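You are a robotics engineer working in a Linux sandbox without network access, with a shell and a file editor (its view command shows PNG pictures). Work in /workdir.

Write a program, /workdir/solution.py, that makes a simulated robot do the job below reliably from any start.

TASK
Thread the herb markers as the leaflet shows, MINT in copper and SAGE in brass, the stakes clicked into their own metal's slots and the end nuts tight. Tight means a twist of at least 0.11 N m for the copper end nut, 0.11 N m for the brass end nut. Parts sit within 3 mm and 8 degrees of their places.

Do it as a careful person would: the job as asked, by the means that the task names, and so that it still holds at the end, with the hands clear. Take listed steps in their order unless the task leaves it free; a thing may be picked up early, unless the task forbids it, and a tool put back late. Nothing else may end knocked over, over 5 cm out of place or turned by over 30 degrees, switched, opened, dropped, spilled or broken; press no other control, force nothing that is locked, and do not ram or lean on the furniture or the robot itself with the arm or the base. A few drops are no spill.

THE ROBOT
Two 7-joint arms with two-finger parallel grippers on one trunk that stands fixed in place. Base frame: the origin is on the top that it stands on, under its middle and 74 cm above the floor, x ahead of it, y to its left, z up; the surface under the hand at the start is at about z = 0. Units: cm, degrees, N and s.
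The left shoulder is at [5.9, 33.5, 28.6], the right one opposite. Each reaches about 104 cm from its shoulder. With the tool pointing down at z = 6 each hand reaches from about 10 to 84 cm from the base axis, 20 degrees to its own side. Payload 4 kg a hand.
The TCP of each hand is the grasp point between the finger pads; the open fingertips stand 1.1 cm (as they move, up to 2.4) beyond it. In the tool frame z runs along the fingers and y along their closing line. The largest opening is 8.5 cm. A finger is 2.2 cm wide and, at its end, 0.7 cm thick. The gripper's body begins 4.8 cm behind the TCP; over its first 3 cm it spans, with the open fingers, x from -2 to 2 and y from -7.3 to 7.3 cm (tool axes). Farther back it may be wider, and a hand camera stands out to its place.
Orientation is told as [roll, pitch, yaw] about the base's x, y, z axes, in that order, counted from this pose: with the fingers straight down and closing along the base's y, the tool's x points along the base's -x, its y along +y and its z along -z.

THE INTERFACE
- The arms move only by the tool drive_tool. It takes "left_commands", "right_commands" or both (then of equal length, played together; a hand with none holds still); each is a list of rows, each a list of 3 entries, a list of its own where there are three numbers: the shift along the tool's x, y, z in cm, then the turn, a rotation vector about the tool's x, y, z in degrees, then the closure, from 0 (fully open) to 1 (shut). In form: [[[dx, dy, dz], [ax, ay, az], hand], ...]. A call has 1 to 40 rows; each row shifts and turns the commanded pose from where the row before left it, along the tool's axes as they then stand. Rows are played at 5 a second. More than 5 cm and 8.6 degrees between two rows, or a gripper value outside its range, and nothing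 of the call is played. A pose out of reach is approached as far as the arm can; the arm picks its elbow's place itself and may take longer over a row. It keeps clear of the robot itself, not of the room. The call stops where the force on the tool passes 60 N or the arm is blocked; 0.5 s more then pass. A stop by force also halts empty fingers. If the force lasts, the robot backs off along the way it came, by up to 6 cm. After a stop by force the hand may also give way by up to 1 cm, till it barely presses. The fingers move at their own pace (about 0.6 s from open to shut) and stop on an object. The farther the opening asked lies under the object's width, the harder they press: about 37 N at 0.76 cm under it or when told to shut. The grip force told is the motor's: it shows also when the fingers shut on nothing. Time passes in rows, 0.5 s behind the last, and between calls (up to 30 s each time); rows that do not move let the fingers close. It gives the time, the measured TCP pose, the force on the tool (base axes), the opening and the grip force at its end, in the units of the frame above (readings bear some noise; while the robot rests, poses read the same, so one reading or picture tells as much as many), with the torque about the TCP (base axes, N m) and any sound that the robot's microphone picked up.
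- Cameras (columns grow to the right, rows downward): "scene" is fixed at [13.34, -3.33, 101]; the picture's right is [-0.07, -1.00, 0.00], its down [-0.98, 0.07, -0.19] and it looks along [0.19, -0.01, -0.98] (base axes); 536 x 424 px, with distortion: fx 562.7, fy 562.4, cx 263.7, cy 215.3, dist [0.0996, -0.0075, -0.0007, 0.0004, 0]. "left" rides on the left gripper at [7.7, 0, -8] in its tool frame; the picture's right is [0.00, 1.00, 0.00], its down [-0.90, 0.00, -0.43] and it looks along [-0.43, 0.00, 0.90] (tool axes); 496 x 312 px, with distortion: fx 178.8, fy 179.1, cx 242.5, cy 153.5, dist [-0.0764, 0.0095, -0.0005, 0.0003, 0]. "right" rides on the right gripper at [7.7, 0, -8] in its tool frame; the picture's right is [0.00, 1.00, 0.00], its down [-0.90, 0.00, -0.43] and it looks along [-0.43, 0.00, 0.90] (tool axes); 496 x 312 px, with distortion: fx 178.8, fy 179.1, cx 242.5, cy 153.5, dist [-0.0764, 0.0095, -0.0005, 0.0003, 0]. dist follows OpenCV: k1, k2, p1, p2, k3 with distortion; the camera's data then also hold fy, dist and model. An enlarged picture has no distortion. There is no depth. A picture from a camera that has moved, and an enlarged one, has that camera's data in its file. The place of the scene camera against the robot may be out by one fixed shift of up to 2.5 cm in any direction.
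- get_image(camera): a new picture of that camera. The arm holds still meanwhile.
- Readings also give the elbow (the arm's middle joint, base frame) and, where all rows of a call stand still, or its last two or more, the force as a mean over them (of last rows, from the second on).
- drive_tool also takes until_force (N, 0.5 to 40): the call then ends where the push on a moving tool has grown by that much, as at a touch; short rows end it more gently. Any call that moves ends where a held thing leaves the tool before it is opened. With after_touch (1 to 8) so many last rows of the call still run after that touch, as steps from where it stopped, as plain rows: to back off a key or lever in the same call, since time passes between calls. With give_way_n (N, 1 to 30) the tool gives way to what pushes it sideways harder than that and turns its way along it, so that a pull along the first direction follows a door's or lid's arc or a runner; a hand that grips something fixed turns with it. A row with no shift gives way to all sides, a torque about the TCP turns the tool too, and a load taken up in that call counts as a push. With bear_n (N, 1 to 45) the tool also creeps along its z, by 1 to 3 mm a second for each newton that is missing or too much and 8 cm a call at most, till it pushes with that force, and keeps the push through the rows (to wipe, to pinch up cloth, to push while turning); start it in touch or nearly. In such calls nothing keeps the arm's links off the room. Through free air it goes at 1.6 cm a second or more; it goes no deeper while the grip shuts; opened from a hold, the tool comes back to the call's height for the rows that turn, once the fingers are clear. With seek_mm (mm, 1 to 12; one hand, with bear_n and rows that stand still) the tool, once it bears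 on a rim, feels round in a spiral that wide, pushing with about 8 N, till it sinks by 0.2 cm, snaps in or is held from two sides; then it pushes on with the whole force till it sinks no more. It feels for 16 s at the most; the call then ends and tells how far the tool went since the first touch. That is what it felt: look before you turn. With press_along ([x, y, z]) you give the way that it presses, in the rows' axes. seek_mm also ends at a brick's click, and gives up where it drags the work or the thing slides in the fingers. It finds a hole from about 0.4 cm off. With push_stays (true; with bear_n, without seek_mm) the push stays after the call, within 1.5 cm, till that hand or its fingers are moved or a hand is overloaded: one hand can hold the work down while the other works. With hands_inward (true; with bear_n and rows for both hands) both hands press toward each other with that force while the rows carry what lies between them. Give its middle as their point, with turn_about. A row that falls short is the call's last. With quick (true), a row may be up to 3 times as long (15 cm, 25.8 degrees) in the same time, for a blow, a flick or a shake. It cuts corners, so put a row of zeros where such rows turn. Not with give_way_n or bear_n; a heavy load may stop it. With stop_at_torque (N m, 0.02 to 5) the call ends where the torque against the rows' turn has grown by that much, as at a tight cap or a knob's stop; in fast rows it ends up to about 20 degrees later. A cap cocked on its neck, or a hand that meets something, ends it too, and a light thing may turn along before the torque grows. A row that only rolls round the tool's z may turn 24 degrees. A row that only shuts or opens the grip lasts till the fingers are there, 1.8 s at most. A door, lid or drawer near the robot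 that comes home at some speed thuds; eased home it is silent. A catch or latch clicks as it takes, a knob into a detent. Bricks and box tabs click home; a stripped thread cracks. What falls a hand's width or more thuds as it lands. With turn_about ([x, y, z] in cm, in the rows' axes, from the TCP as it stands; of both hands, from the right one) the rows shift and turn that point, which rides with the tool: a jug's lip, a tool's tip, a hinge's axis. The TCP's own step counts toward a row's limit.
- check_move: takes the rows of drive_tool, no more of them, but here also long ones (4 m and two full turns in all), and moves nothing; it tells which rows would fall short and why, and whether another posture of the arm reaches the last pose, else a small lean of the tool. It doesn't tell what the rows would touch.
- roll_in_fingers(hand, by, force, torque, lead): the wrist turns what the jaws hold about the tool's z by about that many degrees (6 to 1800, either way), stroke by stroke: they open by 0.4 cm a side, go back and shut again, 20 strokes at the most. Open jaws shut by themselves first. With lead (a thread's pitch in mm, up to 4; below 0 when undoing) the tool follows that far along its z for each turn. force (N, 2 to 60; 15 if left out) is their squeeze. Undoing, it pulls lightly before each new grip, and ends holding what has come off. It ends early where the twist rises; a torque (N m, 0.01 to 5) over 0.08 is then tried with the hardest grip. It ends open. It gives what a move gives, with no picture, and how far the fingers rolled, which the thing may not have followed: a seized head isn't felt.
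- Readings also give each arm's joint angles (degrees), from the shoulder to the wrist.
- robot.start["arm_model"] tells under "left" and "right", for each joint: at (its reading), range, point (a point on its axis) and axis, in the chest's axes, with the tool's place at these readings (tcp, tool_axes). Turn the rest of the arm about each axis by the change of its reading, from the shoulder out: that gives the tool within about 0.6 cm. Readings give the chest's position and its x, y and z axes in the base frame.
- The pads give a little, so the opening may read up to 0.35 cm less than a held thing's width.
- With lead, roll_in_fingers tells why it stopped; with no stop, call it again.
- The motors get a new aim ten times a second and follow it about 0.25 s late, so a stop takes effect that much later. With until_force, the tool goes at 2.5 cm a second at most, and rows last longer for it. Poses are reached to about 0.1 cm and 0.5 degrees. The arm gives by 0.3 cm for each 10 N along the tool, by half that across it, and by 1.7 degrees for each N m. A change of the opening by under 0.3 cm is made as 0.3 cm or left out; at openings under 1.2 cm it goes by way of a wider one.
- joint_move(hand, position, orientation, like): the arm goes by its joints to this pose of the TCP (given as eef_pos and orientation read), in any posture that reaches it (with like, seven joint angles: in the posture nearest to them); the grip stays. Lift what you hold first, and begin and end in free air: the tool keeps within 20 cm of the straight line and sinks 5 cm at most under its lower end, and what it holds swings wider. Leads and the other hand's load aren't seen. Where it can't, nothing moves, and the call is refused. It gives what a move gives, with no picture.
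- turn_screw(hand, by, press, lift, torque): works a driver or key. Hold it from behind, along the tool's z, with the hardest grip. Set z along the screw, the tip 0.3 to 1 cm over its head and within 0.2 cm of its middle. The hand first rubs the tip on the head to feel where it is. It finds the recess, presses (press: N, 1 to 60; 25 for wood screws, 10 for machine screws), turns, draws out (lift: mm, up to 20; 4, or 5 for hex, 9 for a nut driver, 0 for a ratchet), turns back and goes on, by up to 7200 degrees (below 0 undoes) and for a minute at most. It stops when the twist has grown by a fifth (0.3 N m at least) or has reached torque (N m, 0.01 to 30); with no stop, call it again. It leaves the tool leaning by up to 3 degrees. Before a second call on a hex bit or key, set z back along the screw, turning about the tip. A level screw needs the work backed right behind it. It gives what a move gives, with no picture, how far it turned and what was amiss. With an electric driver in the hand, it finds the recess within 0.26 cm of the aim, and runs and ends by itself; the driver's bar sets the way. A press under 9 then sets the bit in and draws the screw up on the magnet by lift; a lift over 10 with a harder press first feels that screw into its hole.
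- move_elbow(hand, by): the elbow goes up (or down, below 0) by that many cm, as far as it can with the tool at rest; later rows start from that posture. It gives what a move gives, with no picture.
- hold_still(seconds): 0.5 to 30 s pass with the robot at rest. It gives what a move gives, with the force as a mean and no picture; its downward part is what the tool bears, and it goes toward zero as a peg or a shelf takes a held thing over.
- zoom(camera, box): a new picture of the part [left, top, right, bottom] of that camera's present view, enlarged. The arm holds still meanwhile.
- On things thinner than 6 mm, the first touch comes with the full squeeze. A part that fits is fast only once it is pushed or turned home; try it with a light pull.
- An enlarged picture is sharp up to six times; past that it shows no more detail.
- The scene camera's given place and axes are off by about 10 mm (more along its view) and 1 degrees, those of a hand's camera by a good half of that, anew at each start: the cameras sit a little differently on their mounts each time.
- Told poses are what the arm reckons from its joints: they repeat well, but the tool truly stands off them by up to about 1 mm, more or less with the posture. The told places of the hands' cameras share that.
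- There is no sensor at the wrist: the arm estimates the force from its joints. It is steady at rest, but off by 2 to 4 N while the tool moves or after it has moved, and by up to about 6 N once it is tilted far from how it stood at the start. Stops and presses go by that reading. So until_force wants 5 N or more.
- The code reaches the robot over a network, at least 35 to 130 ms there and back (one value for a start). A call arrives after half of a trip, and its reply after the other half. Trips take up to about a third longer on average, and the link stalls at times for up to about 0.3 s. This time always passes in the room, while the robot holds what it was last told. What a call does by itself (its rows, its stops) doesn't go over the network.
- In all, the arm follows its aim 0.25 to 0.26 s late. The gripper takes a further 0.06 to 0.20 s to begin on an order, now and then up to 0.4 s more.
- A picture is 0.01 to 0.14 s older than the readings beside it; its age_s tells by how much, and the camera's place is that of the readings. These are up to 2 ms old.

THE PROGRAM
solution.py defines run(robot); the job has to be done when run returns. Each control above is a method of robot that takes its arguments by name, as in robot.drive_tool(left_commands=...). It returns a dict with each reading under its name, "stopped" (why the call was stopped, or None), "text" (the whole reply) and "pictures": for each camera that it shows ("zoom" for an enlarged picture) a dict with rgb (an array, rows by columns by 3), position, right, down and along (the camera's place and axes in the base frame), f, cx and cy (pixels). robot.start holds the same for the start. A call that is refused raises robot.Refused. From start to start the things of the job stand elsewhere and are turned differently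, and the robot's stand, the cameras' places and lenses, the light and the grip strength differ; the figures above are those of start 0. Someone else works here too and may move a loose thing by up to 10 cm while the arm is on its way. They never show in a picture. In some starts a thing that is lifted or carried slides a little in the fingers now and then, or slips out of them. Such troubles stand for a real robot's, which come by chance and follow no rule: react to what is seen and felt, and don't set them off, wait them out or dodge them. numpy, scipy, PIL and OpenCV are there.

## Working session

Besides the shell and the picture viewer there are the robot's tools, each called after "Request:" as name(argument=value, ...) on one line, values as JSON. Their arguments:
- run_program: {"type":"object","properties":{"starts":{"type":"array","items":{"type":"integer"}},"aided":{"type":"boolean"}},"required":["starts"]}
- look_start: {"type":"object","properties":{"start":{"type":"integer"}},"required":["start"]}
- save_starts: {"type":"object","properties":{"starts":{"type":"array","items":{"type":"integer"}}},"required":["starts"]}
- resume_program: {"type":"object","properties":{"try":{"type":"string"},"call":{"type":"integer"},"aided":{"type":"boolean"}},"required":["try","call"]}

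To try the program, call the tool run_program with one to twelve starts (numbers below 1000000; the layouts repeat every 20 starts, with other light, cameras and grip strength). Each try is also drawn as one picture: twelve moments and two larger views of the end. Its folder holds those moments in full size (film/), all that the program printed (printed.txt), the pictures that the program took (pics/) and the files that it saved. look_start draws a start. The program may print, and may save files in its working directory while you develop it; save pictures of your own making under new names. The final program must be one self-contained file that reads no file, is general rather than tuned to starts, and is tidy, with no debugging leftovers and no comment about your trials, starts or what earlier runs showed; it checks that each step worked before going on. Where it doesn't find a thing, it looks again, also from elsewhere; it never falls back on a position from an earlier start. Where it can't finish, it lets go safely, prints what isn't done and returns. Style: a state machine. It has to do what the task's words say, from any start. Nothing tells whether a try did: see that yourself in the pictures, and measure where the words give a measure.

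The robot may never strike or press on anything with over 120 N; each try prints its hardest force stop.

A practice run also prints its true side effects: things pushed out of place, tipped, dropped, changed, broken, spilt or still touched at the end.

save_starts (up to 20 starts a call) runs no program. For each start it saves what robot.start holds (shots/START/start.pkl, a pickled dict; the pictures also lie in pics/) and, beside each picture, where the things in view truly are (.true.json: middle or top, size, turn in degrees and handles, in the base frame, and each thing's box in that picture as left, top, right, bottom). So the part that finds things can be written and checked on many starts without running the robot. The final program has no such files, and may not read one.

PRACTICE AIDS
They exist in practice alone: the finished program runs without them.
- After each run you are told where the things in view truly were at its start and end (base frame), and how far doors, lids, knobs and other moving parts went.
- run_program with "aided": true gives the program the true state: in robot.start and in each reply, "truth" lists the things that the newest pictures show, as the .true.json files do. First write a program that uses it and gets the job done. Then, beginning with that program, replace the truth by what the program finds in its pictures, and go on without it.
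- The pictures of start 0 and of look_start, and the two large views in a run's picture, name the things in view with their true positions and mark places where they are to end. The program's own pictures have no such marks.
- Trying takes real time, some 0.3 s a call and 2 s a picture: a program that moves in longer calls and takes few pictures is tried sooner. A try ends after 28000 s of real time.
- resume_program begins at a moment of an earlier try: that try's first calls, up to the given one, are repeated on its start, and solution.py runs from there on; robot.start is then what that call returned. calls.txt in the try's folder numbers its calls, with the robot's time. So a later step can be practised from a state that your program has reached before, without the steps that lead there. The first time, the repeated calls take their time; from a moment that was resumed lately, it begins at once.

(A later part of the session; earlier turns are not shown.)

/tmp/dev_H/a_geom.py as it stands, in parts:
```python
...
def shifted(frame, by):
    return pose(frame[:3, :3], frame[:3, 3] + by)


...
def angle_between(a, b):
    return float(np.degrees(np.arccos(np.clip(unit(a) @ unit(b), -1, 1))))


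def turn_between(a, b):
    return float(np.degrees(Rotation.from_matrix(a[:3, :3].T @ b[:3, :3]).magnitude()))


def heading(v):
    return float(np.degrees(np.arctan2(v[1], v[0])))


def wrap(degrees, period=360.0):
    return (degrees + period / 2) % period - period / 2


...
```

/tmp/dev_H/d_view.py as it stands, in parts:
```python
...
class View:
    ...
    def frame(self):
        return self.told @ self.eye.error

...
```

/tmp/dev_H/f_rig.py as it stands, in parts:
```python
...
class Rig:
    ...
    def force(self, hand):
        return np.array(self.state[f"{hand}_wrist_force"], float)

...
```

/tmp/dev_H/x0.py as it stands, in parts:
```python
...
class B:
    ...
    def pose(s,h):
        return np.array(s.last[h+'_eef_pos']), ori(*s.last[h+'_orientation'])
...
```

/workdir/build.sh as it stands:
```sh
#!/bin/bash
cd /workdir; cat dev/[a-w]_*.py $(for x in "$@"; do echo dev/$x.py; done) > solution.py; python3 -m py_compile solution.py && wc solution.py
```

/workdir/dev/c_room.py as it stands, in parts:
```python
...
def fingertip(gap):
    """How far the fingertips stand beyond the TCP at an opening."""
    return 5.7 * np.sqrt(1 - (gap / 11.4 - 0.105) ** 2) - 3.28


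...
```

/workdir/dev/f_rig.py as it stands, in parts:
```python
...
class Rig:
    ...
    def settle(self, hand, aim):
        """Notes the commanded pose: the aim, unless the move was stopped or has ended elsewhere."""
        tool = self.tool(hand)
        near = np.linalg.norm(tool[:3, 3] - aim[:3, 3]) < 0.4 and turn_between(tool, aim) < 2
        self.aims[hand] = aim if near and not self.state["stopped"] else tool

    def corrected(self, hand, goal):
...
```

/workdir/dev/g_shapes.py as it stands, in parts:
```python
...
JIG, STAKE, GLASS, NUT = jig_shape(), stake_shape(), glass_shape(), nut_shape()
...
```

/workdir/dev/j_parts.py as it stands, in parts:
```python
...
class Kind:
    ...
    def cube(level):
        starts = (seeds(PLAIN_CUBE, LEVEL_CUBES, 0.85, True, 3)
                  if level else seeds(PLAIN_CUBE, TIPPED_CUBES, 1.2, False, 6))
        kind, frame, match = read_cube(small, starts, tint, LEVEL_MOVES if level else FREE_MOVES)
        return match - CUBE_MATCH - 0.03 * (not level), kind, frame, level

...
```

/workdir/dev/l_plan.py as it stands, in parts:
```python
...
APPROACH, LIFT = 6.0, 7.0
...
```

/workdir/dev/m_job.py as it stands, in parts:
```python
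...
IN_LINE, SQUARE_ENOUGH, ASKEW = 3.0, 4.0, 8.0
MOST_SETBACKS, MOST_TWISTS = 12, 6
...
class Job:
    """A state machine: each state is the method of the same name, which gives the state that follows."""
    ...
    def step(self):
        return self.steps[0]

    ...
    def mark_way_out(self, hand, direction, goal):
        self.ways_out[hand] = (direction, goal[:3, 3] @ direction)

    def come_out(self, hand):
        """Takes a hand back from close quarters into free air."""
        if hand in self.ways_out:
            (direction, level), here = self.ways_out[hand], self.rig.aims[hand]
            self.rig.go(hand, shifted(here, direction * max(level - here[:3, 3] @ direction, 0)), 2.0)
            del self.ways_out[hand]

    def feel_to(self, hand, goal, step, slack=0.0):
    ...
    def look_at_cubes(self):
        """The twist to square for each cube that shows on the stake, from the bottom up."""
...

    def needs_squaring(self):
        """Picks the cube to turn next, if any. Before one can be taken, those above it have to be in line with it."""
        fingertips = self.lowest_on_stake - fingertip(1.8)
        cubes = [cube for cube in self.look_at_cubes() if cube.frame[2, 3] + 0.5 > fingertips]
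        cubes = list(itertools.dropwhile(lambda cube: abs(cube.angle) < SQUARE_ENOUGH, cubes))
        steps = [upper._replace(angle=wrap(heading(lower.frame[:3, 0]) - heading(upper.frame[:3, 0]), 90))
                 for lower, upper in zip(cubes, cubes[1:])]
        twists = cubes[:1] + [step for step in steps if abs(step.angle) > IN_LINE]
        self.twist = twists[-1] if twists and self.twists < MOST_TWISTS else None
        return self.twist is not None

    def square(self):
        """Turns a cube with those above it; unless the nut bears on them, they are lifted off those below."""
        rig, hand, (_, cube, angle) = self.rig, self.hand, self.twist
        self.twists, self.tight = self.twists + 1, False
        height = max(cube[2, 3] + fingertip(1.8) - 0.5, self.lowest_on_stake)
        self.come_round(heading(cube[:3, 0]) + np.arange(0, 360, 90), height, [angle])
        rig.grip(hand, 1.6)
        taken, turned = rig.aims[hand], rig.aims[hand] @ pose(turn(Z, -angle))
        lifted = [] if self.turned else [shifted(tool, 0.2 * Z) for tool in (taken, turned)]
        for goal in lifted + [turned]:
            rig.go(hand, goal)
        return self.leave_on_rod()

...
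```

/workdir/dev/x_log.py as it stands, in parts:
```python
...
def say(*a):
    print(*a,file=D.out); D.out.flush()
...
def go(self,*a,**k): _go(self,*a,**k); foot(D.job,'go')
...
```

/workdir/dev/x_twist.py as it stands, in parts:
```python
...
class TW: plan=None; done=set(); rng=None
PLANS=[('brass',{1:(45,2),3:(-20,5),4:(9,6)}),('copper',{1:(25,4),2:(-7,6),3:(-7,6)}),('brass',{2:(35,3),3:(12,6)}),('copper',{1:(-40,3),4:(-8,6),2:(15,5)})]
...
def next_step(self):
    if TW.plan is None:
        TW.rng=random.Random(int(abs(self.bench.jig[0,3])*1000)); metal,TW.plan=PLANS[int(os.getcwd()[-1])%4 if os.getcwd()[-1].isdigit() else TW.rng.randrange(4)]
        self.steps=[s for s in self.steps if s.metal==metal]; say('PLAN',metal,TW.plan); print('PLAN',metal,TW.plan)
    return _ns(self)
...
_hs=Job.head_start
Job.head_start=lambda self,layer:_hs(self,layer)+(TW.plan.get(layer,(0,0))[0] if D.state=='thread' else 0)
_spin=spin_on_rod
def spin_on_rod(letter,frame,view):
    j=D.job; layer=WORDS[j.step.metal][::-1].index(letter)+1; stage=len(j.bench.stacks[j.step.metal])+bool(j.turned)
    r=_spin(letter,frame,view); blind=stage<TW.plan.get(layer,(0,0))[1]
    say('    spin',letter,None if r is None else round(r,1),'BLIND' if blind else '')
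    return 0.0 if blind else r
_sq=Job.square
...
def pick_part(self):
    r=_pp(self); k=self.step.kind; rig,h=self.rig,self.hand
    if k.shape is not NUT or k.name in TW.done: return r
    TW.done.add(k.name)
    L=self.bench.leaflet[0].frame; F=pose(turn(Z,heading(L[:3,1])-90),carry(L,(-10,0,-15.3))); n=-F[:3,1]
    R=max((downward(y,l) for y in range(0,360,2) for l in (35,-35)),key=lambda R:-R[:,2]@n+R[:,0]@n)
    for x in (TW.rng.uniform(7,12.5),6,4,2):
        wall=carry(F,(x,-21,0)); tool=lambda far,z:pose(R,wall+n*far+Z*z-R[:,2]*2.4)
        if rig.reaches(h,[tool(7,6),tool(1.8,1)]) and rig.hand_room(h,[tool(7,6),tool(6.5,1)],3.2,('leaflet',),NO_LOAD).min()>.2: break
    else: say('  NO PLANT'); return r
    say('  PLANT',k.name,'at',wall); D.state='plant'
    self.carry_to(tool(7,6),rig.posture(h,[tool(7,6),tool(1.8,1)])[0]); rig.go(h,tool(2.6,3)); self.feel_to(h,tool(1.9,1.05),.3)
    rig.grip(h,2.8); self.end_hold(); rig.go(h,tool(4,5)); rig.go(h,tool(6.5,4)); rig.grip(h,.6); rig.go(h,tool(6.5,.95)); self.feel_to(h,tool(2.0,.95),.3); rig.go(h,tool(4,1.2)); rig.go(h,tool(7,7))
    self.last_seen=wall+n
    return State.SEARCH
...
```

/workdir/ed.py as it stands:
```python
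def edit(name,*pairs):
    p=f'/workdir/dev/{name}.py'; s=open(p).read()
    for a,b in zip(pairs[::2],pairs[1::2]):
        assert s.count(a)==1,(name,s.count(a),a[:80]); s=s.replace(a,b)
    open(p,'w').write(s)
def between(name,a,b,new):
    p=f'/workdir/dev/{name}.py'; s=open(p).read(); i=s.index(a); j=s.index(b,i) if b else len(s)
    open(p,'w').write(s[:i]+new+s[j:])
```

```bash
cd /workdir; sed -n 477,520p runs/051_start18/trace.txt | cut -c1-260; cat dev/l_plan.py | sed -n 1,170p
```

```text
== PICK_PART after #295 t=570 : brass end nut on the brass stake
    plan_grasp: right cost 17.9 tool z[-0.    0.42 -0.91] y[-1. -0. -0.] opening 3.3 held [-0.4   0.    2.41] z[-0.42 -0.   -0.91]
  #296 t=599 joint_move right  -> [ 39.98 -40.02  31.99] z[-0.  0. -1.] yaw 90 gap 0.63 F[-0.7  1.2  0.7] 
    plan_grasp: left None
  #297 t=615 drive_tool right  -> [ 39.99 -40.02  31.96] z[-0.  0. -1.] yaw 90 gap 3.33 F[-0.6  1.3  0.8] 
  #298 t=617 joint_move right  -> [ 42.69 -34.94  28.5 ] z[ 0.04 -0.06 -1.  ] yaw 103 gap 3.33 F[-2.1 -1.3  1.9] 
  #299 t=620 joint_move right  -> [ 58.4  -22.67   8.34] z[-0.    0.42 -0.91] yaw 90 gap 3.33 F[-0.3  1.   2.6] 
  #300 zoom right
    follow: share 0.64 moved [-0.1   0.05 -0.  ] -0.0 [truth brass end nut err [ 0.02 -0.04 -0.  ] yaw -165.0]
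  #301 t=622 drive_tool right  -> [ 58.3  -20.91   5.09] z[ 0.    0.42 -0.91] yaw 90 gap 3.33 F[-2.2 -1.   2.4] 
  #302 t=623 drive_tool right {'until_force': 6.0} -> [ 58.35 -19.94   2.94] z[ 0.    0.42 -0.91] yaw 90 gap 3.33 F[-1.7  0.1  2.3] 
  #303 t=624 drive_tool right  -> [ 58.35 -19.93   2.94] z[ 0.    0.42 -0.91] yaw 90 gap 1.65 F[-1.4 -0.1  2.2] 
  #304 zoom right
    in_fingers: agree 0.69 held [-0.38 -0.02  2.41] z[-0.42  0.   -0.91] change [ 0.02 -0.02 -0.  ] 0.0 [truth brass end nut err [ 0.07 -0.07  0.01] yaw -165.0]
  #305 t=626 drive_tool right  -> [ 58.02 -19.94   9.14] z[-0.03  0.43 -0.9 ] yaw 89 gap 1.65 F[  0.6   1.3 -16.6] 
  #306 t=627 drive_tool right  -> [ 58.   -19.89   9.15] z[-0.03  0.43 -0.9 ] yaw 89 gap 1.65 F[ -1.3  -1.  -29.3] 
  #307 t=628 drive_tool right  -> [ 59.41 -20.06   4.59] z[ 0.06  0.4  -0.91] yaw 92 gap 1.65 F[0.9 1.3 1.2] 
  SETBACK the right hand did not get to its goal: out of reach
  cpu 38.2
== RECOVER after #307 t=628 : brass end nut on the brass stake
  #308 t=629 drive_tool right  -> [ 58.89 -20.07   8.74] z[ 0.02  0.41 -0.91] yaw 91 gap 1.65 F[ -2.    2.9 -23. ] 
  #309 t=630 drive_tool right  -> [ 59.07 -19.93   8.67] z[ 0.04  0.42 -0.91] yaw 91 gap 1.65 F[  0.2  -1.  -30.9] 
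  #310 t=632 drive_tool right  -> [ 60.4  -20.37   6.9 ] z[ 0.14  0.38 -0.91] yaw 94 gap 1.65 F[-0.4  1.3  0.2] 
  SETBACK the right hand did not get to its goal: out of reach
== RECOVER after #310 t=632 : brass end nut on the brass stake
  #311 t=633 drive_tool right  -> [ 59.81 -20.22   8.33] z[ 0.09  0.4  -0.91] yaw 93 gap 1.65 F[ -1.    0.5 -29.9] 
  #312 t=634 drive_tool right  -> [ 59.91 -20.26   8.27] z[ 0.1   0.4  -0.91] yaw 93 gap 1.65 F[ -2.3  -2.9 -26.5] 
  #313 t=635 drive_tool right  -> [ 60.53 -20.45   7.89] z[ 0.17  0.37 -0.91] yaw 94 gap 1.65 F[ -9.7  -2.5 -25.7] 
  SETBACK the right hand did not get to its goal: out of reach
== RECOVER after #313 t=635 : brass end nut on the brass stake
  #314 t=636 drive_tool right  -> [ 60.11 -20.18   8.14] z[ 0.12  0.39 -0.91] yaw 93 gap 1.65 F[-2.3 -1.2 -5.7] stops so far: 1 | stopped in row 2 (right hand): the arm was blocked (hand on something outside); the commanded pose is now the measured one
  #315 t=637 drive_tool right  -> [ 60.53 -20.5    7.87] z[ 0.16  0.36 -0.92] yaw 95 gap 1.65 F[-0.4  2.9 -6.4] stops so far: 1
  SETBACK the right hand did not get to its goal: stopped in row 2 (right hand): the arm was blocked (hand on something outside); the commanded pose is now the measured one
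== RECOVER after #315 t=637 : brass end nut on the brass stake
  #316 t=638 drive_tool right  -> [ 59.96 -20.52   8.16] z[ 0.1   0.37 -0.92] yaw 94 gap 1.65 F[  4.6   7.  -28.2] stops so far: 1
  #317 t=639 drive_tool right  -> [ 60.08 -20.47   8.13] z[ 0.11  0.37 -0.92] yaw 94 gap 1.65 F[-1.9  1.  -1.1] stops so far: 2 | stopped in row 1 (right hand): the arm was blocked (hand on something outside); the commanded pose is now the measured one
  #318 t=640 drive_tool right  -> [ 60.53 -20.51   7.87] z[ 0.16  0.36 -0.92] yaw 94 gap 1.65 F[0.1 1.3 1.4] stops so far: 2
  SETBACK the right hand did not get to its goal: stopped in row 1 (right hand): the arm was blocked (hand on something outside); the commanded pose is now the measured one
== RECOVER after #318 t=640 : brass end nut on the brass stake
  #319 t=641 drive_tool right  -> [ 60.   -20.38   8.15] z[ 0.1   0.38 -0.92] yaw 93 gap 1.65 F[  3.7   1.1 -28.2] stops so far: 2
  #320 t=642 drive_tool right  -> [ 60.05 -20.36   8.11] z[ 0.11  0.37 -0.92] yaw 94 gap 1.65 F[-2.1  1.4 -2.7] stops so far: 3 | stopped in row 1 (right hand): the arm was blocked (hand on something outside); the commanded pose is now the measured one
  #321 t=643 drive_tool right  -> [ 60.52 -20.6    7.87] z[ 0.16  0.36 -0.92] yaw 94 gap 1.65 F[-0.8  1.6 -0.9] stops so far: 3
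  SETBACK the right hand did not get to its goal: stopped in row 1 (right hand): the arm was blocked (hand on something outside); the commanded pose is now the measured one
== RECOVER after #321 t=643 : brass end nut on the brass stake


# ---------------------------------------------------------------- planning grasps

Grasp = collections.namedtuple("Grasp", "cost tool hover posture opening width held")
LEANS = np.arange(-25.0, 61.0, 5.0)
LEANING_UPS = np.column_stack([np.sin(np.radians(LEANS)), 0 * LEANS, -np.cos(np.radians(LEANS))])
APPROACH, LIFT = 6.0, 7.0
WIDEST, OFF_CENTRE = 1.9, 0.9
STAKE_LEANS = (0, 10, -10, 18, -18, 30, -30, 45, -45)
STAKE_GRIPS = ([(COLLAR / 2, x, COLLAR_WIDTH, 3 * abs(x)) for x in (0, 0.7, -0.7)]
               + [(along, 0, ROD_WIDTH, 3 + along / 2) for along in (2.8, 4.5, 6.5)])


def padded_hand(*gaps):
    """The hand at several openings, with room to spare round all but its pads."""
    balls = np.unique(np.vstack([hand_balls(gap) for gap in gaps]), axis=0)
    return balls + np.outer(balls[:, 3] > 0, (0, 0, 0, 0.5))


def swept(tools, width, spare, backs):
    """The hand at each tool pose, both open and shut on a width, and open on its way there from so far back."""
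    on_the_way = [place_balls(tools @ pose(place=-back * Z), padded_hand(width + spare)) for back in backs]
    return np.concatenate([place_balls(tools, padded_hand(width, width + spare)), *on_the_way], axis=1)


def readiness(kind, held, width):
    """A held part's tilt as a share of what threading allows; infinite if it is held badly in another way."""
    held = kind.righted(held, -Z)
    tips = carry(inverse(held), grid((-PAD_HALF, PAD_HALF), (-width / 2, width / 2), [fingertip(width)]))
    if tips[:, 2].min() < 0.05 - kind.half or width > WIDEST or abs(held[0, 3]) > OFF_CENTRE:
        return np.inf
    return angle_between(held[:3, 2], -Z) / (8 if kind.shape is NUT else 18)


def landings(kind, held, width):
    """For each lean of the tool, the cost of putting a held part down like that, and the TCP's height for it."""
    ups = LEANING_UPS @ held[:3, :3]
    upright = np.abs(ups[:, 2]) if kind.reversible else ups[:, 2]
    lying = np.abs(ups[:, :2]).max(axis=1) if kind.letter else np.linalg.norm(ups[:, :2], axis=1)
    tilts = np.degrees(np.arccos(np.clip([upright, lying], -1, 1)))
    costs = np.where(tilts <= 20, (tilts / 12) ** 2 + [[0], [8]], 14 + tilts / 10).min(axis=0)
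    resting = kind.depth(ups) - LEANING_UPS @ held[:3, 3]
    pads = PAD_HALF * np.abs(LEANING_UPS[:, 0]) - fingertip(width) * LEANING_UPS[:, 2]
    drops = np.maximum(pads + 0.15 - resting, 0.03)
    return costs + (LEANS / 45) ** 2 + 2 * drops + 12 * (drops > 0.6), resting + drops


def stake_balls(held):
    return np.column_stack([carry(held, np.linspace(*STAKE_ENDS, 14)), np.full(14, 0.7)])


def stake_landings(held):
    lowest = (LEANING_UPS @ stake_balls(held)[:, :3].T).min(axis=1)
    return 6 * np.abs(LEANING_UPS @ held[:3, 2]), 1.0 - lowest


def prospect(kind, held, width):
    """What it will cost to get a part that is held like this on to its rod."""
    tilt = readiness(kind, held, width)
    return 3 * tilt if tilt < 0.7 else 4 + landings(kind, held, width)[0].min()


def pinches(kind, frame):
    """Closing lines for the fingers: each with the part's width, its axes once squeezed, and a cost."""
    axes = frame[:3, :3]
    if kind.letter:
        lines = [(sign * axis, 2 * kind.half) for axis in axes.T for sign in (1, -1)]
    else:
        level = unit(np.cross(axes[:, 2], Z) + 1e-3 * np.cross(axes[:, 2], X))
        lines = [(line, 2 * kind.radius) for line in turn(axes[:, 2], np.arange(0, 360, 15)) @ level]
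        lines += [(sign * axes[:, 2], 2 * kind.half) for sign in (1, -1)]
    for line, width in lines:
        slope = abs(angle_between(line, Z) - 90)
        for share in ((1, 0.5, 0) if kind.letter and slope > 10 else (1,)) if slope < 42 else ():
            levelled = unit(line * (1, 1, share))
            yield levelled, width, swing(line, levelled) @ axes, slope * (0.06 - 0.04 * share)
        for askew in (-30, -15, 15, 30, 45) if slope < 10 and (kind.letter or abs(axes[2, 2]) < 0.5) else ():
            crooked = turn(Z, askew) @ line
            yield crooked, 2 * kind.depth(crooked @ axes), axes, 10


def plan_grasp(rig, hand, spot):
    """The grasp of a part that promises the least trouble, or None."""
    kind, options = spot.kind, []
    for line, width, axes, cost in pinches(kind, spot.frame):
        down = unit(line * line[2] - Z)
        for lean in np.arange(-30, 61, 5):
            rotation = np.column_stack([np.cross(line, down), line, down]) @ turn(Y, lean)
            held = pose(rotation.T @ axes, (0, 0, fingertip(width) - kind.hold))
            repeats = sum(turn_between(pose(rotation), tool) < 35 for tool in spot.grasps)
            own = cost + (lean / 50) ** 2 + 3 * repeats
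            outlook = min(prospect(kind, shifted(held, x * X), width) for x in (-0.4, 0, 0.4))
            options.append((own + outlook, own, rotation, axes, width))
    near = {name: [block for block in blocks if block.distance(spot.place) < (16 if isinstance(name, Spot) else 40)]
            for name, blocks in rig.things.items() if name is not spot}
    floors = near.pop("workspace") + near.pop("boards")
    unsure = [block for name in list(near) if name == "cloths" or isinstance(name, Spot) and not name.kind
              for block in near.pop(name)]
    near["leaflet"] = [block.clear_of(spot.place, min(kind.half, kind.radius)) for block in near["leaflet"]]
    things = [block for blocks in near.values() for block in blocks] + rig.robot_blocks(hand)
    deeper = np.array([0, 0.3, 0.6, -0.35] if kind.letter else [0, 0.3, -0.2, -0.4, -0.6])
    offsets, best = grid((0, 0.4, -0.4, 0.7, -0.7, 1, -1), kind.hold + deeper), Grasp(np.inf, *[None] * 6)
    skimpy = 10 * (np.abs(offsets[:, 0]) > OFF_CENTRE) + 10 * (offsets[:, 1] < kind.hold - 0.36)
    for bound, own, rotation, axes, width in sorted(options, key=lambda option: option[0]):
        if bound >= best.cost:
            break
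        tool = pose(rotation, spot.place - rotation[:, 2] * (fingertip(width) - kind.hold))
        posture, strain = rig.posture(hand, [tool @ pose(place=-APPROACH * Z), tool, shifted(tool, LIFT * Z)])
        if bound + strain >= best.cost:
            continue
        for spare in (1.6, 0.8):
            helds = [pose(rotation.T @ axes, (x, 0, fingertip(width) - depth)) for x, depth in offsets]
            tools = np.array([pose(axes, spot.place) @ inverse(held) for held in helds])
            balls = swept(tools, width, spare, (1.2, 3, APPROACH))
            over_floor, room, leeway = clearance(balls, floors), clearance(balls, things), clearance(balls, unsure)
            costs = (own + strain + 0.8 * (spare < 1) + np.abs(offsets[:, 0]) + np.abs(offsets[:, 1] - kind.hold)
                     + 6 * np.maximum(0.28 - over_floor, 0) + 1.5 * np.maximum(1 - np.minimum(room, leeway), 0)
                     + 15 * (leeway < 0.05) + 1.5 * (offsets[:, 1] < 0) + skimpy
                     + 10 * (np.minimum(over_floor - 0.05, room) < 0.05))
            for k in np.flatnonzero((over_floor > 0) & (room > -0.1)):
                cost = costs[k] + prospect(kind, helds[k], width)
                if cost < best.cost:
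                    hover = tools[k] @ pose(place=-APPROACH * Z)
                    best = Grasp(cost, tools[k], hover, posture, width + spare, width, helds[k])
    return best if best.tool is not None else None


def righting_strain(rig, hand, kind, part):
    """What it will cost to take a lying part from the side of its top, so that it can be stood up."""
    costs = [8.0]
    for yaw in heading(part[:3, 2]) + np.array([0, 180] if kind.reversible else [0]):
        for rotation in (downward(yaw + 180, -25), downward(yaw, 55)):
            tools = [pose(rotation, part[:3, 3] - rotation[:, 2] * back) for back in (2.2 + APPROACH, 2.2)]
            if rig.hand_room(hand, tools, 3.4, ("workspace", "boards"), NO_LOAD).min() > 0.8:
                costs.append(rig.posture(hand, tools)[1])
    return min(costs)


def plan_set_down(rig, bench, hand, kind, held, width):
    """Tool poses above and at a free place for a part (as upright as can be) or a stake (as flat), and a posture."""
    costs, heights = landings(kind, held, width) if kind else stake_landings(held)
    hand_shape, strains, best = padded_hand(width, width + 1.4), {}, (np.inf, None, None)
    floors, things = rig.things["workspace"] + rig.things["boards"], rig.blocks(but=("workspace", "boards"))
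    places = bench.free_places(rig.tool(hand)[:3, 3])
    pairs = [(cost + far, k, place) for far, place in places for k, cost in enumerate(costs)]
    for rank, (bound, k, place) in enumerate(sorted(pairs, key=lambda pair: pair[0])):
        if bound + rank / 50 >= best[0]:
            break
        rotations = [downward(yaw, LEANS[k]) for yaw in range(0, 360, 30)]
        lying = kind and abs((rotations[0] @ held[:3, 2])[2]) < 0.7
        tools = [pose(axes, place - (axes @ held[:3, 3]) * (1, 1, 0) + heights[k] * Z) for axes in rotations]
        rooms = clearance(place_balls(tools, np.vstack([hand_shape, rig.loads[hand]])), things + rig.robot_blocks(hand))
        for tool, over_floor, room in zip(tools, clearance(place_balls(tools, hand_shape), floors), rooms):
            if over_floor > 0.1 and room > 0.3:
                poses, key = [shifted(tool, LIFT * Z), tool], (*place, round(heading((tool @ held)[:3, 2])))
                posture, strain = rig.posture(hand, poses)
                cost = bound + max(1.5 - room, 0) + strain
                if lying and cost < best[0]:
                    if key not in strains:
                        strains[key] = righting_strain(rig, hand, kind, tool @ held)
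                    cost += strains[key]
                best = min(best, (cost, poses, posture), key=lambda row: row[0])
    if best[1] is None:
        raise OutOfReach("there is no place to put it down")
    return best[1:]


def rod_grasps(held):
    """Poses in a held stake's frame from which the other hand can take its rod end on, closing across the blade."""
```

View /workdir/runs/051_start18/film.png

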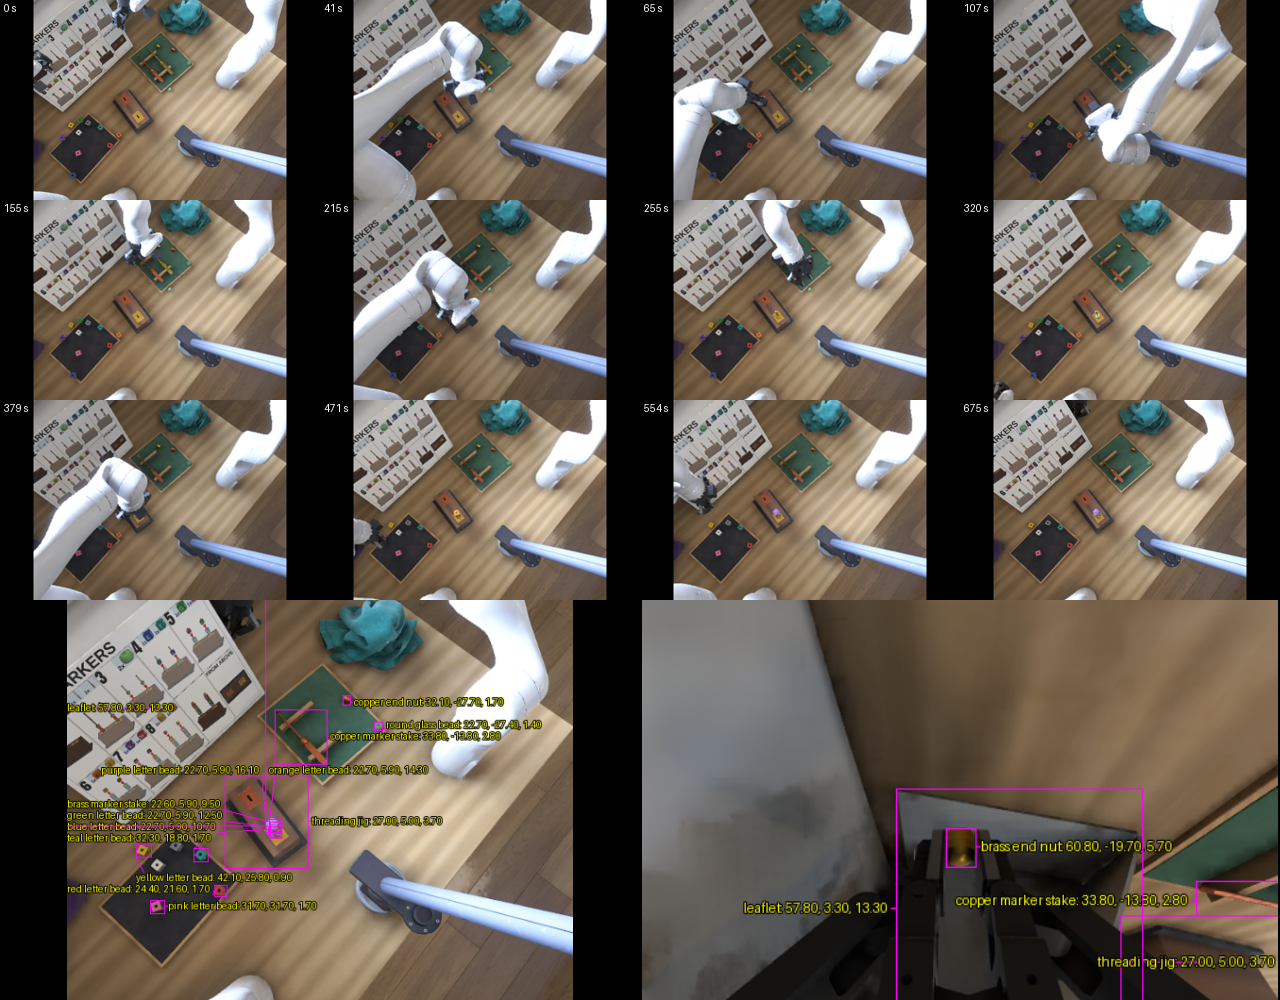

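```bash
cd /workdir; cat dev/c_room.py | sed -n 1,108p; sed -n 1,216p dev/k_bench.py
```

```text
# ---------------------------------------------------------------- room to move in

class Block:
    """A box with rounded edges; with zero sides it is a capsule or a ball."""

    def __init__(self, frame, half, radius=0.0):
        self.frame, self.half, self.radius = frame, np.array(half, float), radius

    @classmethod
    def between(cls, low, high, frame=np.eye(4), radius=0.0):
        low, high = np.array(low, float), np.array(high, float)
        return cls(frame @ pose(place=(low + high) / 2), np.abs(high - low) / 2, radius)

    @classmethod
    def capsule(cls, a, b, radius):
        a, b = np.array(a, float), np.array(b, float)
        return cls(pose(swing(Z, b - a), (a + b) / 2), (0, 0, np.linalg.norm(b - a) / 2), radius)

    def moved(self, frame):
        return Block(frame @ self.frame, self.half, self.radius)

    def clear_of(self, point, radius):
        """The block, shrunk as far as it takes to leave room for a ball that is known to be there."""
        return Block(self.frame, self.half, self.radius + min(self.distance(point) - radius, 0))

    def distance(self, points):
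        over = np.abs((points - self.frame[:3, 3]) @ self.frame[:3, :3]) - self.half
        return np.linalg.norm(np.maximum(over, 0), axis=-1) + np.minimum(over.max(axis=-1), 0) - self.radius

    def hides(self, eye, points):
        """Which of the points lie behind or in this block as seen from the eye."""
        back, half = inverse(self.frame), self.half + self.radius
        start = carry(back, eye)
        rays = carry(back, points) - start
        rays[np.abs(rays) < 1e-9] = 1e-9
        a, b = (-half - start) / rays, (half - start) / rays
        enters, leaves = np.minimum(a, b).max(axis=-1), np.maximum(a, b).min(axis=-1)
        return (enters < leaves) & (enters < 1) & (leaves > 0)


OPEN = 8.5
PAD_HALF, PAD_THICK = 1.1, 0.75
PALM = -4.8
CAMERA = np.array([7.7, 0.0, -8.0])


def fingertip(gap):
    """How far the fingertips stand beyond the TCP at an opening."""
    return 5.7 * np.sqrt(1 - (gap / 11.4 - 0.105) ** 2) - 3.28


def hand_balls(gap):
    """The hand as rows of x, y, z and radius in the tool frame."""
    tip, inner = fingertip(gap), gap / 2
    pad = grid(np.linspace(-PAD_HALF, PAD_HALF, 5), (inner, inner + PAD_THICK),
               tip - np.array([0, 0.4, 0.9, 1.5, 2.2, 3.0]), [0.0])
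    knuckle, elbow = np.array([0, inner + 1.1, tip - 4.3, 1.1]), np.array([0, 4.6 + 0.15 * gap, -6.5, 1.5])
    link = np.linspace(knuckle, elbow, 4)
    half = np.vstack([pad, link + (0.7, 0, 0, 0), link - (0.7, 0, 0, 0),
                      [(0, 1.2, -6.9, 2.1), (0, 3.4, -7.5, 2.1), (6.0, 2.4, -15.7, 2.8)]])
    body = [(8.4, 0, -9.9, 2.4), (5.5, 0, -11, 2.0), (-3.6, 0, -10.5, 2.2), (0, 0, -11.5, 4.1)]
    wrist = [(0, 0, z, 4.6) for z in (-16, -21, -26)]
    return np.vstack([half, half * (1, -1, 1, 1), body, wrist])


def hand_blocks(gap):
    """The hand and wrist as an obstacle for the other arm."""
    tip, outer = fingertip(gap), gap / 2 + PAD_THICK
    return [Block.between((-PAD_HALF, -outer, tip), (PAD_HALF, outer, tip - 3.5)),
            Block.between((-1, -outer - 1.5, tip - 4.2), (1, outer + 1.5, -5), radius=1.0),
            Block.between((-1, -6.3, -5.5), (1, 6.3, -9), radius=1.0),
            Block.between((0, -2.5, -10), (8.4, 2.5, -16), radius=2.5), Block.capsule((0, 0, -11), (0, 0, -31), 5)]


def hand_screens(gap):
    """Blocks that cover what the hand hides from its own camera."""
    tip, inner = fingertip(gap), gap / 2
    blocks = [Block.between((-2.1, -7.5, -10), (2.1, 7.5, PALM + 0.1))]
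    for side in (1, -1):
        blocks += [Block.between((-1.17, side * (inner + 0.04), tip + 0.07), (1.17, side * (inner + 0.9), tip - 3.8)),
                   Block.between((-2.0, side * (inner - 0.1), tip - 3.7), (2.0, side * (inner + 4.5), PALM))]
    return blocks


def clearance(balls, blocks):
    """The least distance from rows of balls (the last two axes) to any of the blocks."""
    gaps = [(block.distance(balls[..., :3]) - balls[..., 3]).min(axis=-1) for block in blocks]
    return np.min(gaps, axis=0) if gaps else np.full(balls.shape[:-2], 99.0)


def place_balls(frames, balls):
    frames = np.asarray(frames).reshape(-1, 4, 4)
    centres = balls[:, :3] @ frames[:, :3, :3].transpose(0, 2, 1) + frames[:, None, :3, 3]
    return np.concatenate([centres, np.broadcast_to(balls[:, 3:], centres.shape[:2] + (1,))], axis=-1)


def arm_balls(arm, joints):
    """The outer half of the upper arm, the forearm and the wrist, for rows of joint angles."""
    elbows, wrists, _ = arm.forward(joints)
    upper = np.linspace((arm.shoulder + elbows) / 2, elbows, 4, axis=1)
    centres = np.concatenate([upper, np.linspace(elbows, wrists, 7, axis=1)[:, 1:]], axis=1)
    return np.concatenate([centres, np.full(centres.shape[:2] + (1,), 5.5)], axis=-1)


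TABLE = Block.between((-60, -150, -20), (150, 150, 0))
TRUNK = [Block.capsule((-2, 0, 0), (-2, 0, 110), 4.0), Block.between((-10, -4.5, 0), (7, 4.5, 13))]


# ---------------------------------------------------------------- what is known of the bench

WORKSPACE = [TABLE, Block.between((-50, 55, 0), (100, 90, 150))]
UNKNOWN = Block.between((10, -70, 0), (70, 70, 20))


class Spot:
    """Something bead-sized. Its kind and pose are known once it has been looked at closely."""

    def __init__(self, place, tint, contrast=1.0):
        self.place, self.tint, self.faintness = place, tint, max(1 - contrast / 0.3, 0)
        self.kind = self.frame = None
        self.looks, self.grasps = [], []

    def doubt(self, kind):
        """How unlikely it is that a closer look will show this kind of part."""
        return kind.unlike(self.tint) + 1.5 * self.faintness + 1.2 * len(self.looks) + 2.0 * (self.kind is not None)

    def block(self):
        if self.kind is None:
            return Block(pose(place=self.place), (0, 0, 0), 1.35)
        if self.kind.letter:
            return Block(self.frame, (0.8, 0.8, 0.8), 0.25)
        return Block(self.frame, (0, 0, self.kind.half - 0.5), self.kind.radius + 0.15)


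class Bench:
    """The things on the table; it tells the rig what is in the way of its arms and cameras."""

    def __init__(self, rig):
        self.rig, self.jig, self.leaflet, self.back_wall, self.cloths = rig, None, [], [], []
        self.boards, self.stakes, self.stacks, self.spots = {}, {}, {}, []
        rig.things = {"workspace": WORKSPACE, "unknown": [UNKNOWN]}

    def seat(self, metal):
        return self.jig @ pose(place=(SLOT_OFFSET if metal == "copper" else -SLOT_OFFSET, 0, 0))

    def stack_height(self, metal):
        return COLLAR + sum(2 * kind.half for kind in self.stacks[metal])

    def board_blocks(self, spare=0.0):
        return [Block.between((-x - spare, -y - spare, -5), (x + spare, y + spare, 0), self.boards[side])
                for side, (x, y) in BOARD_HALVES.items()]

    def publish(self):
        rails = [Block.between((x - 0.7, -1.3, 0), (x + 0.7, 8.7, 1.9), self.boards["right"]) for x in (4.5, -5.0)]
        jig = [Block.between((-8.15, -3.35, -JIG_TOP), (8.15, 3.35, 0), self.jig),
               Block.between((-9, -4.7, -JIG_TOP), (9, 4.7, 0.6 - JIG_TOP), self.jig)]
        things = {"workspace": WORKSPACE + self.back_wall, "boards": self.board_blocks(0.25), "rails": rails,
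                  "jig": jig, "leaflet": self.leaflet, "cloths": self.cloths}
        things.update({spot: [spot.block()] for spot in self.spots})
        for metal, frame in self.stakes.items():
            things[metal] = [Block.between((-0.7, -0.1, -BLADE), (0.7, 0.1, 0), frame, 0.2),
                             Block.between((0, 0, 0), (0, 0, ROD_TIP), frame, 0.45),
                             Block(frame @ pose(place=Z * COLLAR / 2), (0, 0, 0), 1.2)]
        for metal in self.stacks:
            things[metal] = [Block.between((0, 0, 0), (0, 0, ROD_TIP - 0.2), self.seat(metal), 0.3),
                             Block.between((-1, -1, 0), (1, 1, self.stack_height(metal)), self.seat(metal))]
        self.rig.things = things
        self.rig.screens = [Block.between((-7.9, -3.1, -JIG_TOP), (7.9, 3.1, -0.15), self.jig), *self.leaflet,
                            *(block for metal in self.stacks for block in things[metal])]

    def edge_distance(self, points):
        """How far points lie outside the nearer board, seen from above."""
        flat = np.asarray(points) * (1, 1, 0) - 2.5 * Z
        return np.min([block.distance(flat) for block in self.board_blocks()], axis=0)

    def floors(self, point):
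        """The heights of what a part at this place may lie on."""
        if point[2] > JIG_TOP:
            return [JIG_TOP]
        outside = self.edge_distance(point)
        return [0.0] if outside > 1.7 else [BOARD_TOP] if outside < -0.6 else [0.0, BOARD_TOP]

    # --- taking in pictures

    def find_fixtures(self, overviews, wide_views):
        jig, share = find_level(JIG, overviews, (8, -35), (60, 35), JIG_TOP, np.arange(0, 180, 3))
        if share < 0.65:
            raise Setback("the jig is not to be seen")
        self.jig = copper_first(jig, overviews)
        if not self.find_surroundings(overviews, wide_views):
            raise Setback("a board or the leaflet is not to be seen")

    def find_surroundings(self, overviews, wide_views):
        """Finds the boards, the leaflet and the cloths; tells whether they were to be seen."""
        boards = {side: find_board(side, overviews) for side in HANDS}
        leaflet, contrast = find_leaflet(wide_views)
        if min(share for _, share in boards.values()) < 0.6 or contrast < 0.08:
            return False
        self.boards = {side: frame for side, (frame, _) in boards.items()}
        self.leaflet = [Block.between((0, -21, 0), (20, 21, 30.6), leaflet, 0.5)]
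        self.back_wall = [Block.between((leaflet[0, 3] + 18, -150, 0), (150, 150, 150))]
        self.publish()
        self.cloths = [Heaps(overviews + wide_views, self.rig.screens + self.board_blocks())]
        self.publish()
        return True

    def track_jig(self, view):
        """Follows the jig in a new picture; gives how far a corner of it has moved, or None if it is not seen."""
        jig, share = jig_near(self.jig, view)
        if share < JIG_MATCH:
            stacks, view = [block for metal in self.stacks for block in self.rig.things[metal]], copy.copy(view)
            view.screens = [screen for screen in view.screens if screen not in stacks]
            middle, yaws = self.jig[:2, 3], heading(self.jig[:3, 0]) + np.arange(-90, 90, 3)
            rough, rough_share = find_level(JIG, [view], middle - 22, middle + 22, JIG_TOP, yaws)
            view.screens += [block.moved(rough @ inverse(self.jig)) for block in stacks]
            jig, share = jig_near(rough, view)
            if rough_share < (0.65 if share < JIG_MATCH else 0.4):
                return None
        moved = np.linalg.norm(carry(jig, JIG_CORNERS) - carry(self.jig, JIG_CORNERS), axis=1).max()
        self.jig = jig
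        self.publish()
        return moved

    def track_boards(self, view):
        for side, (x, y) in BOARD_HALVES.items():
            if view.shows(carry(self.boards[side], grid((-x, 0, x), (-y, 0, y), [0]))).mean() > 0.7:
                frame, share = find_board(side, [view])
                if share > 0.7:
                    self.boards[side] = frame

    def note_stake(self, metal, frame):
        """Takes down where a loose stake lies; with no pose, its place is not known any more."""
        self.stakes.pop(metal, None)
        if frame is not None:
            self.stakes[metal] = frame
        self.publish()

    def take_in(self, view, middle, stake_height):
        """Brings the loose things up to date from an overview round a place."""
        low, high = np.maximum(middle[:2] - 32, LOW), np.minimum(middle[:2] + 32, HIGH)
        for metal in (metal for metal in WORDS if metal not in self.stacks):
            known, found = self.stakes.get(metal), stake_in(view, metal, low, high, stake_height)
            if known is None:
                self.note_stake(metal, found)
            elif found is None:
                self.note_stake(metal, None if view.shows(carry(known, STAKE_LINE)).all() else known)
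            elif np.abs(carry(found, STAKE_ENDS) - carry(known, STAKE_ENDS)).max() > 2:
                self.note_stake(metal, found)
        solid = self.rig.blocks(but=("workspace", "boards", *self.spots))
        fresh = []
        for place, colour, contrast in spots_in(view, low, high, 1.6):
            floor = max(self.floors(place))
            place = place + (view.place - place) * (floor + 1.2 - place[2]) / (view.place[2] - place[2]) - 0.3 * Z
            if min(block.distance(place + 0.6 * Z) for block in solid) > 0.45:
                fresh.append(Spot(place, tint_of(colour), contrast))
        for place, colour, _ in spots_in(view, self.jig[:2, 3] - 12, self.jig[:2, 3] + 12, JIG_TOP + 0.9):
            x, y, _ = np.abs(carry(inverse(self.jig), place))
            if x < 7.5 and y < 2.8 and np.hypot(x - SLOT_OFFSET, y) > 1.7:
                fresh.append(Spot(place, tint_of(colour), 0.0))
        kept = []
        for spot in self.spots:
            twins = [new for new in fresh if np.linalg.norm(new.place - spot.place) < 1.3]
            slanted = angle_between(view.place - spot.place, Z) > 24
            if twins and np.linalg.norm(twins[0].tint - spot.tint) < 0.25:
                fresh = [new for new in fresh if new not in twins]
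                spot.faintness = min(spot.faintness, twins[0].faintness)
                kept.append(spot)
            elif not view.shows(spot.place + grid((-2, 0, 2), (-2, 0, 2), [0])).all():
                kept.append(spot)
            elif slanted and np.linalg.norm(tint_at([view], spot.place + 0.3 * Z) - spot.tint) < 0.3:
                kept.append(spot)
        lying = [block for metal in self.stakes for block in self.rig.things[metal]]
        self.spots = [spot for spot in kept + fresh if all(block.distance(spot.place + Z) > 1.5 for block in lying)]
        self.publish()

    def likeliest(self, kind, patience):
        """The spot to try for a kind of part; with more patience, less likely ones are looked at, and more often."""
        known = [spot for spot in self.spots if spot.kind is kind]
        if known:
            return min(known, key=lambda spot: len(spot.grasps))
        open_spots = [spot for spot in self.spots if spot.doubt(kind) < 2.3 + patience]
        return min(open_spots, key=lambda spot: spot.doubt(kind), default=None)

    def identify(self, spot, views):
        floors = self.floors(spot.place)
        found = recognise(views, spot.place, spot.tint, floors)
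        solid = [block for name in ("jig", *self.stacks) for block in self.rig.things[name]]
        if found and min(block.distance(found[1][:3, 3]) for block in solid) > 0.45:
            spot.kind, frame, level = found
            depth = spot.kind.depth(frame[2, :3])
            if level:
                frame[2, 3] = min(floors, key=lambda floor: abs(floor + depth - frame[2, 3] - 0.1)) + depth
            spot.frame, spot.place = spot.kind.righted(frame, Z), frame[:3, 3]
            self.spots = [other for other in self.spots
                          if other is spot or np.linalg.norm(other.place - spot.place) > 2.0]
            self.publish()

    def add(self, spot):
        self.spots.append(spot)
        self.publish()

    def remove(self, spot):
        self.spots = [other for other in self.spots if other is not spot]
        self.publish()

    def free_places(self, near):
        """Places where a part can be put down and picked up again from straight above, with their costs."""
        places = grid(np.arange(14, 50, 2.0), np.arange(-42, 43, 2.0), [0.0])
        outside = self.edge_distance(places)
        places[outside < 0, 2] = BOARD_TOP
        room = np.min([block.distance(places + Z) for block in self.rig.blocks(but=("workspace", "boards"))], axis=0)
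        from_jig = self.rig.things["jig"][0].distance(places + Z)
        from_arms = np.minimum(*(np.linalg.norm((places - self.rig.arms[h].shoulder)[:, :2], axis=1) for h in HANDS))
        costs = np.linalg.norm((places - near)[:, :2], axis=1) / 25
        costs += np.maximum(5 - room, 0) / 2 + np.maximum(9 - from_jig, 0) / 3
        costs += np.maximum(3.5 - np.abs(outside), 0) / 2 + np.maximum(14 - TRUNK[1].distance(places + Z), 0) / 4
        costs[(room < 2.6) | (np.abs(outside) < 2.2) | (from_arms < 28)] = np.inf
        chosen = []
        while len(chosen) < 24 and np.isfinite(costs.min()):
            chosen.append((costs.min(), places[costs.argmin()]))
            costs[np.linalg.norm(places - chosen[-1][1], axis=1) < 4.5] = np.inf
        return chosen
```

```bash
cd /workdir; python3 - <<'E'
from ed import *
between('m_job','    def needs_squaring(self):','    def square(self):','''    def twists_needed(self, cubes):
        """What to turn, last first. Loose cubes are put in line with the lowest one; tight ones only turn together."""
        if self.turned:
            middle = np.mean([extreme([cube.angle for cube in cubes], default=0) for extreme in (min, max)])
            return [cubes[-1]._replace(angle=middle)] if abs(middle) > SQUARE_ENOUGH else []
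        cubes = [cube for cube in cubes if cube.frame[2, 3] + 0.5 > self.lowest_on_stake - fingertip(1.8)]
        cubes = list(itertools.dropwhile(lambda cube: abs(cube.angle) < SQUARE_ENOUGH, cubes))
        steps = [upper._replace(angle=wrap(heading(lower.frame[:3, 0]) - heading(upper.frame[:3, 0]), 90))
                 for lower, upper in zip(cubes, cubes[1:])]
        return cubes[:1] + [step for step in steps if abs(step.angle) > IN_LINE]

    def needs_squaring(self):
        """Looks at the cubes and picks the one to turn next, if any."""
        twists = self.twists_needed(self.look_at_cubes())
        self.twist = twists[-1] if twists and self.twists < MOST_TWISTS else None
        return self.twist is not None

''')
edit('m_job','''        """Takes a hand back from close quarters into free air."""
        if hand in self.ways_out:
            (direction, level), here = self.ways_out[hand], self.rig.aims[hand]
            self.rig.go(hand, shifted(here, direction * max(level - here[:3, 3] @ direction, 0)), 2.0)
            del self.ways_out[hand]
''','''        """Takes a hand back from close quarters into free air. If that fails, the next try goes along the fingers."""
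        if hand in self.ways_out:
            (direction, level), here = self.ways_out[hand], self.rig.aims[hand]
            if angle_between(-here[:3, 2], direction) > 15:
                self.mark_way_out(hand, -here[:3, 2], here @ pose(place=-APPROACH * Z))
            self.rig.go(hand, shifted(here, direction * max(level - here[:3, 3] @ direction, 0)), 2.0)
            del self.ways_out[hand]
''')
edit('f_rig','''        """Notes the commanded pose: the aim, unless the move was stopped or has ended elsewhere."""
        tool = self.tool(hand)
        near = np.linalg.norm(tool[:3, 3] - aim[:3, 3]) < 0.4 and turn_between(tool, aim) < 2
        self.aims[hand] = aim if near and not self.state["stopped"] else tool
''','''        """Notes the commanded pose: the aim, unless the move was stopped or has ended elsewhere with no push."""
        tool, pushed = self.tool(hand), np.linalg.norm(self.force(hand)) > 12
        near = np.linalg.norm(tool[:3, 3] - aim[:3, 3]) < 0.4 and turn_between(tool, aim) < 2
        self.aims[hand] = aim if (near or pushed) and not self.state["stopped"] else tool
''')
E
grep -n "mark_way_out\|come_out\|glide(" dev/[a-w]_*.py | cut -c1-170; sed -n 338,408p dev/m_job.py
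```

```text
dev/f_rig.py:132:    def glide(self, hand, goal, step=2.5, **options):
dev/f_rig.py:148:        if not self.glide(hand, goal, step) and (self.state["stopped"] or not self.glide(hand, goal, step)):
dev/f_rig.py:152:            self.glide(hand, start, step)
dev/m_job.py:149:    def mark_way_out(self, hand, direction, goal):
dev/m_job.py:152:    def come_out(self, hand):
dev/m_job.py:157:                self.mark_way_out(hand, -here[:3, 2], here @ pose(place=-APPROACH * Z))
dev/m_job.py:163:        arrived = self.rig.glide(hand, goal, step, until_force=TOUCH)
dev/m_job.py:169:        self.mark_way_out(hand, Z, shifted(tool, LIFT * Z))
dev/m_job.py:199:        self.mark_way_out(self.hand, Z, pose(place=Z * OVER_RODS))
dev/m_job.py:206:        self.come_out(self.hand)
dev/m_job.py:341:        self.come_out(self.hand)
dev/m_job.py:366:        self.mark_way_out(taker, -tool[:3, 2], before)
dev/m_job.py:374:        self.mark_way_out(giver, -giving[:3, 2], giving @ pose(place=-APPROACH * Z))
dev/m_job.py:376:        self.come_out(giver)
dev/m_job.py:393:        self.mark_way_out(hand, Z, tools[0])
dev/m_job.py:418:            rig.glide(hand, aim, 0.15)
dev/m_job.py:424:            rig.glide(hand, rig.tool(hand))
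dev/m_job.py:478:        self.come_out(hand)
dev/m_job.py:488:        self.mark_way_out(hand, Z, above)
dev/m_job.py:498:        self.mark_way_out(hand, Z, shifted(rig.aims[hand], LIFT * Z))
dev/m_job.py:501:        self.come_out(hand)
dev/m_job.py:538:        self.mark_way_out(hand, Z, tools[0])
dev/m_job.py:577:        self.mark_way_out(hand, Z, above)
dev/m_job.py:692:            self.come_out(hand)
            raise Setback("the stake is not where it was")
        self.pick_up(plan, seen @ inverse(stake) @ plan.tool)
        self.bench.note_stake(metal, None)
        self.come_out(self.hand)
        return self.routing()

    def hand_over(self):
        """The other hand takes the stake's rod end on, so that it can hold the stake upright."""
        rig, giver, taker = self.rig, self.hand, OTHER[self.hand]
        self.check_hold()
        rig.park(taker)
        self.misses += 1
        giving, posture, grasp = plan_hand_over(rig, giver, self.hold.frame)
        self.carry_to(giving, posture)
        rig.grip(taker, 3.0)
        guess = self.held_pose()
        (before, _), posture = rig.choose(taker, [(0, [guess @ grasp @ pose(place=-9 * Z), guess @ grasp])])
        rig.travel(taker, before, posture)
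        self.check_hold()
        stake = offered_stake(guess, rig.look(giver, carry(guess, np.outer((-BLADE, 2), Z)), 1.5),
                              rig.look(taker, carry(guess, STAKE_ENDS), 2.5))
        if stake is None:
            raise Setback("the stake is not to be seen between the fingers")
        self.take_hold(inverse(rig.tool(giver)) @ stake, self.hold.width)
        if turn_between(stake, guess) > 25:
            return self.routing()
        tool = stake @ grasp
        rig.go(taker, tool @ pose(place=-7.5 * Z))
        self.mark_way_out(taker, -tool[:3, 2], before)
        if not self.feel_to(taker, tool, 0.5, 0.7):
            raise Setback("the fingers met something on their way to the rod")
        self.close_on_rod(taker)
        self.end_hold()
        self.hand, self.misses, frame = taker, 0, inverse(rig.tool(taker)) @ stake
        self.take_hold(shifted(frame, -frame[1, 3] * Y), ROD_WIDTH)
        del self.ways_out[taker]
        self.mark_way_out(giver, -giving[:3, 2], giving @ pose(place=-APPROACH * Z))
        rig.grip(giver, 3.5)
        self.come_out(giver)
        return State.INSERT

    def insert(self):
        rig, bench, hand, metal = self.rig, self.bench, self.hand, self.step.metal
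        rig.park(OTHER[hand])
        self.measure_hold()

        def tool_for(yaw, height):
            return bench.seat(metal) @ pose(turn(Z, yaw), Z * height) @ inverse(self.hold.frame)

        options = [(0, [tool_for(yaw, height) for height in (BLADE + 3.5, -0.6)], yaw) for yaw in (0, 180)]
        tools, posture, yaw = rig.choose(hand, [option for option in options
                                                if rig.hand_room(hand, option[1], load=NO_LOAD).min() > 0.5])
        self.carry_to(tools[0], posture)
        self.check_jig()
        self.measure_hold()
        self.mark_way_out(hand, Z, tools[0])
        self.misses += 1
        for _ in range(3):
            rig.go(hand, tool_for(yaw, BLADE + 1.2))
            self.measure_hold()
            rig.go(hand, rig.corrected(hand, tool_for(yaw, BLADE + 0.6)))
            self.feel_to(hand, shifted(rig.aims[hand], -1.8 * Z), 0.2)
            if self.held_pose()[2, 3] < JIG_TOP + BLADE - 0.45:
                break
        rig.sounds = ""
        if not self.ease_in(JIG_TOP + BLADE - 0.9):
            raise Setback("the blade did not find the slot")
        return State.PRESS

    def press(self):
        """Slides the blade down its slot and pushes till it clicks."""
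```

```bash
cd /workdir; python3 - <<'E'
from ed import *
edit('m_job',"direction) > 15:","direction) > 19:")
between('x_twist','PLANS=','_ns=',"PLANS=[('brass',{1:45,3:-20,4:9},4),('copper',{1:25,2:-7,3:-7},4),('brass',{3:12,4:-10},5),('copper',{1:-5,2:-7,3:-7,4:-9},6)]\n")
edit('x_twist',"metal,TW.plan=PLANS","metal,TW.plan,TW.stage=PLANS","TW.plan.get(layer,(0,0))[0]","TW.plan.get(layer,0)","if k.shape is not NUT or","if k.shape is not NUT or not os.getcwd().endswith('18') or")
between('x_twist','def spin_on_rod','_sq=','''def spin_on_rod(letter,frame,view):
    r=_spin(letter,frame,view); say('    spin',letter,None if r is None else round(r,1)); return r
_nq=Job.needs_squaring
Job.needs_squaring=lambda j:len(j.bench.stacks[j.step.metal])+bool(j.turned)>=TW.stage and _nq(j)
''')
E
./build.sh x_log x_twist
```

```text
  2764  17019 144221 solution.py
```

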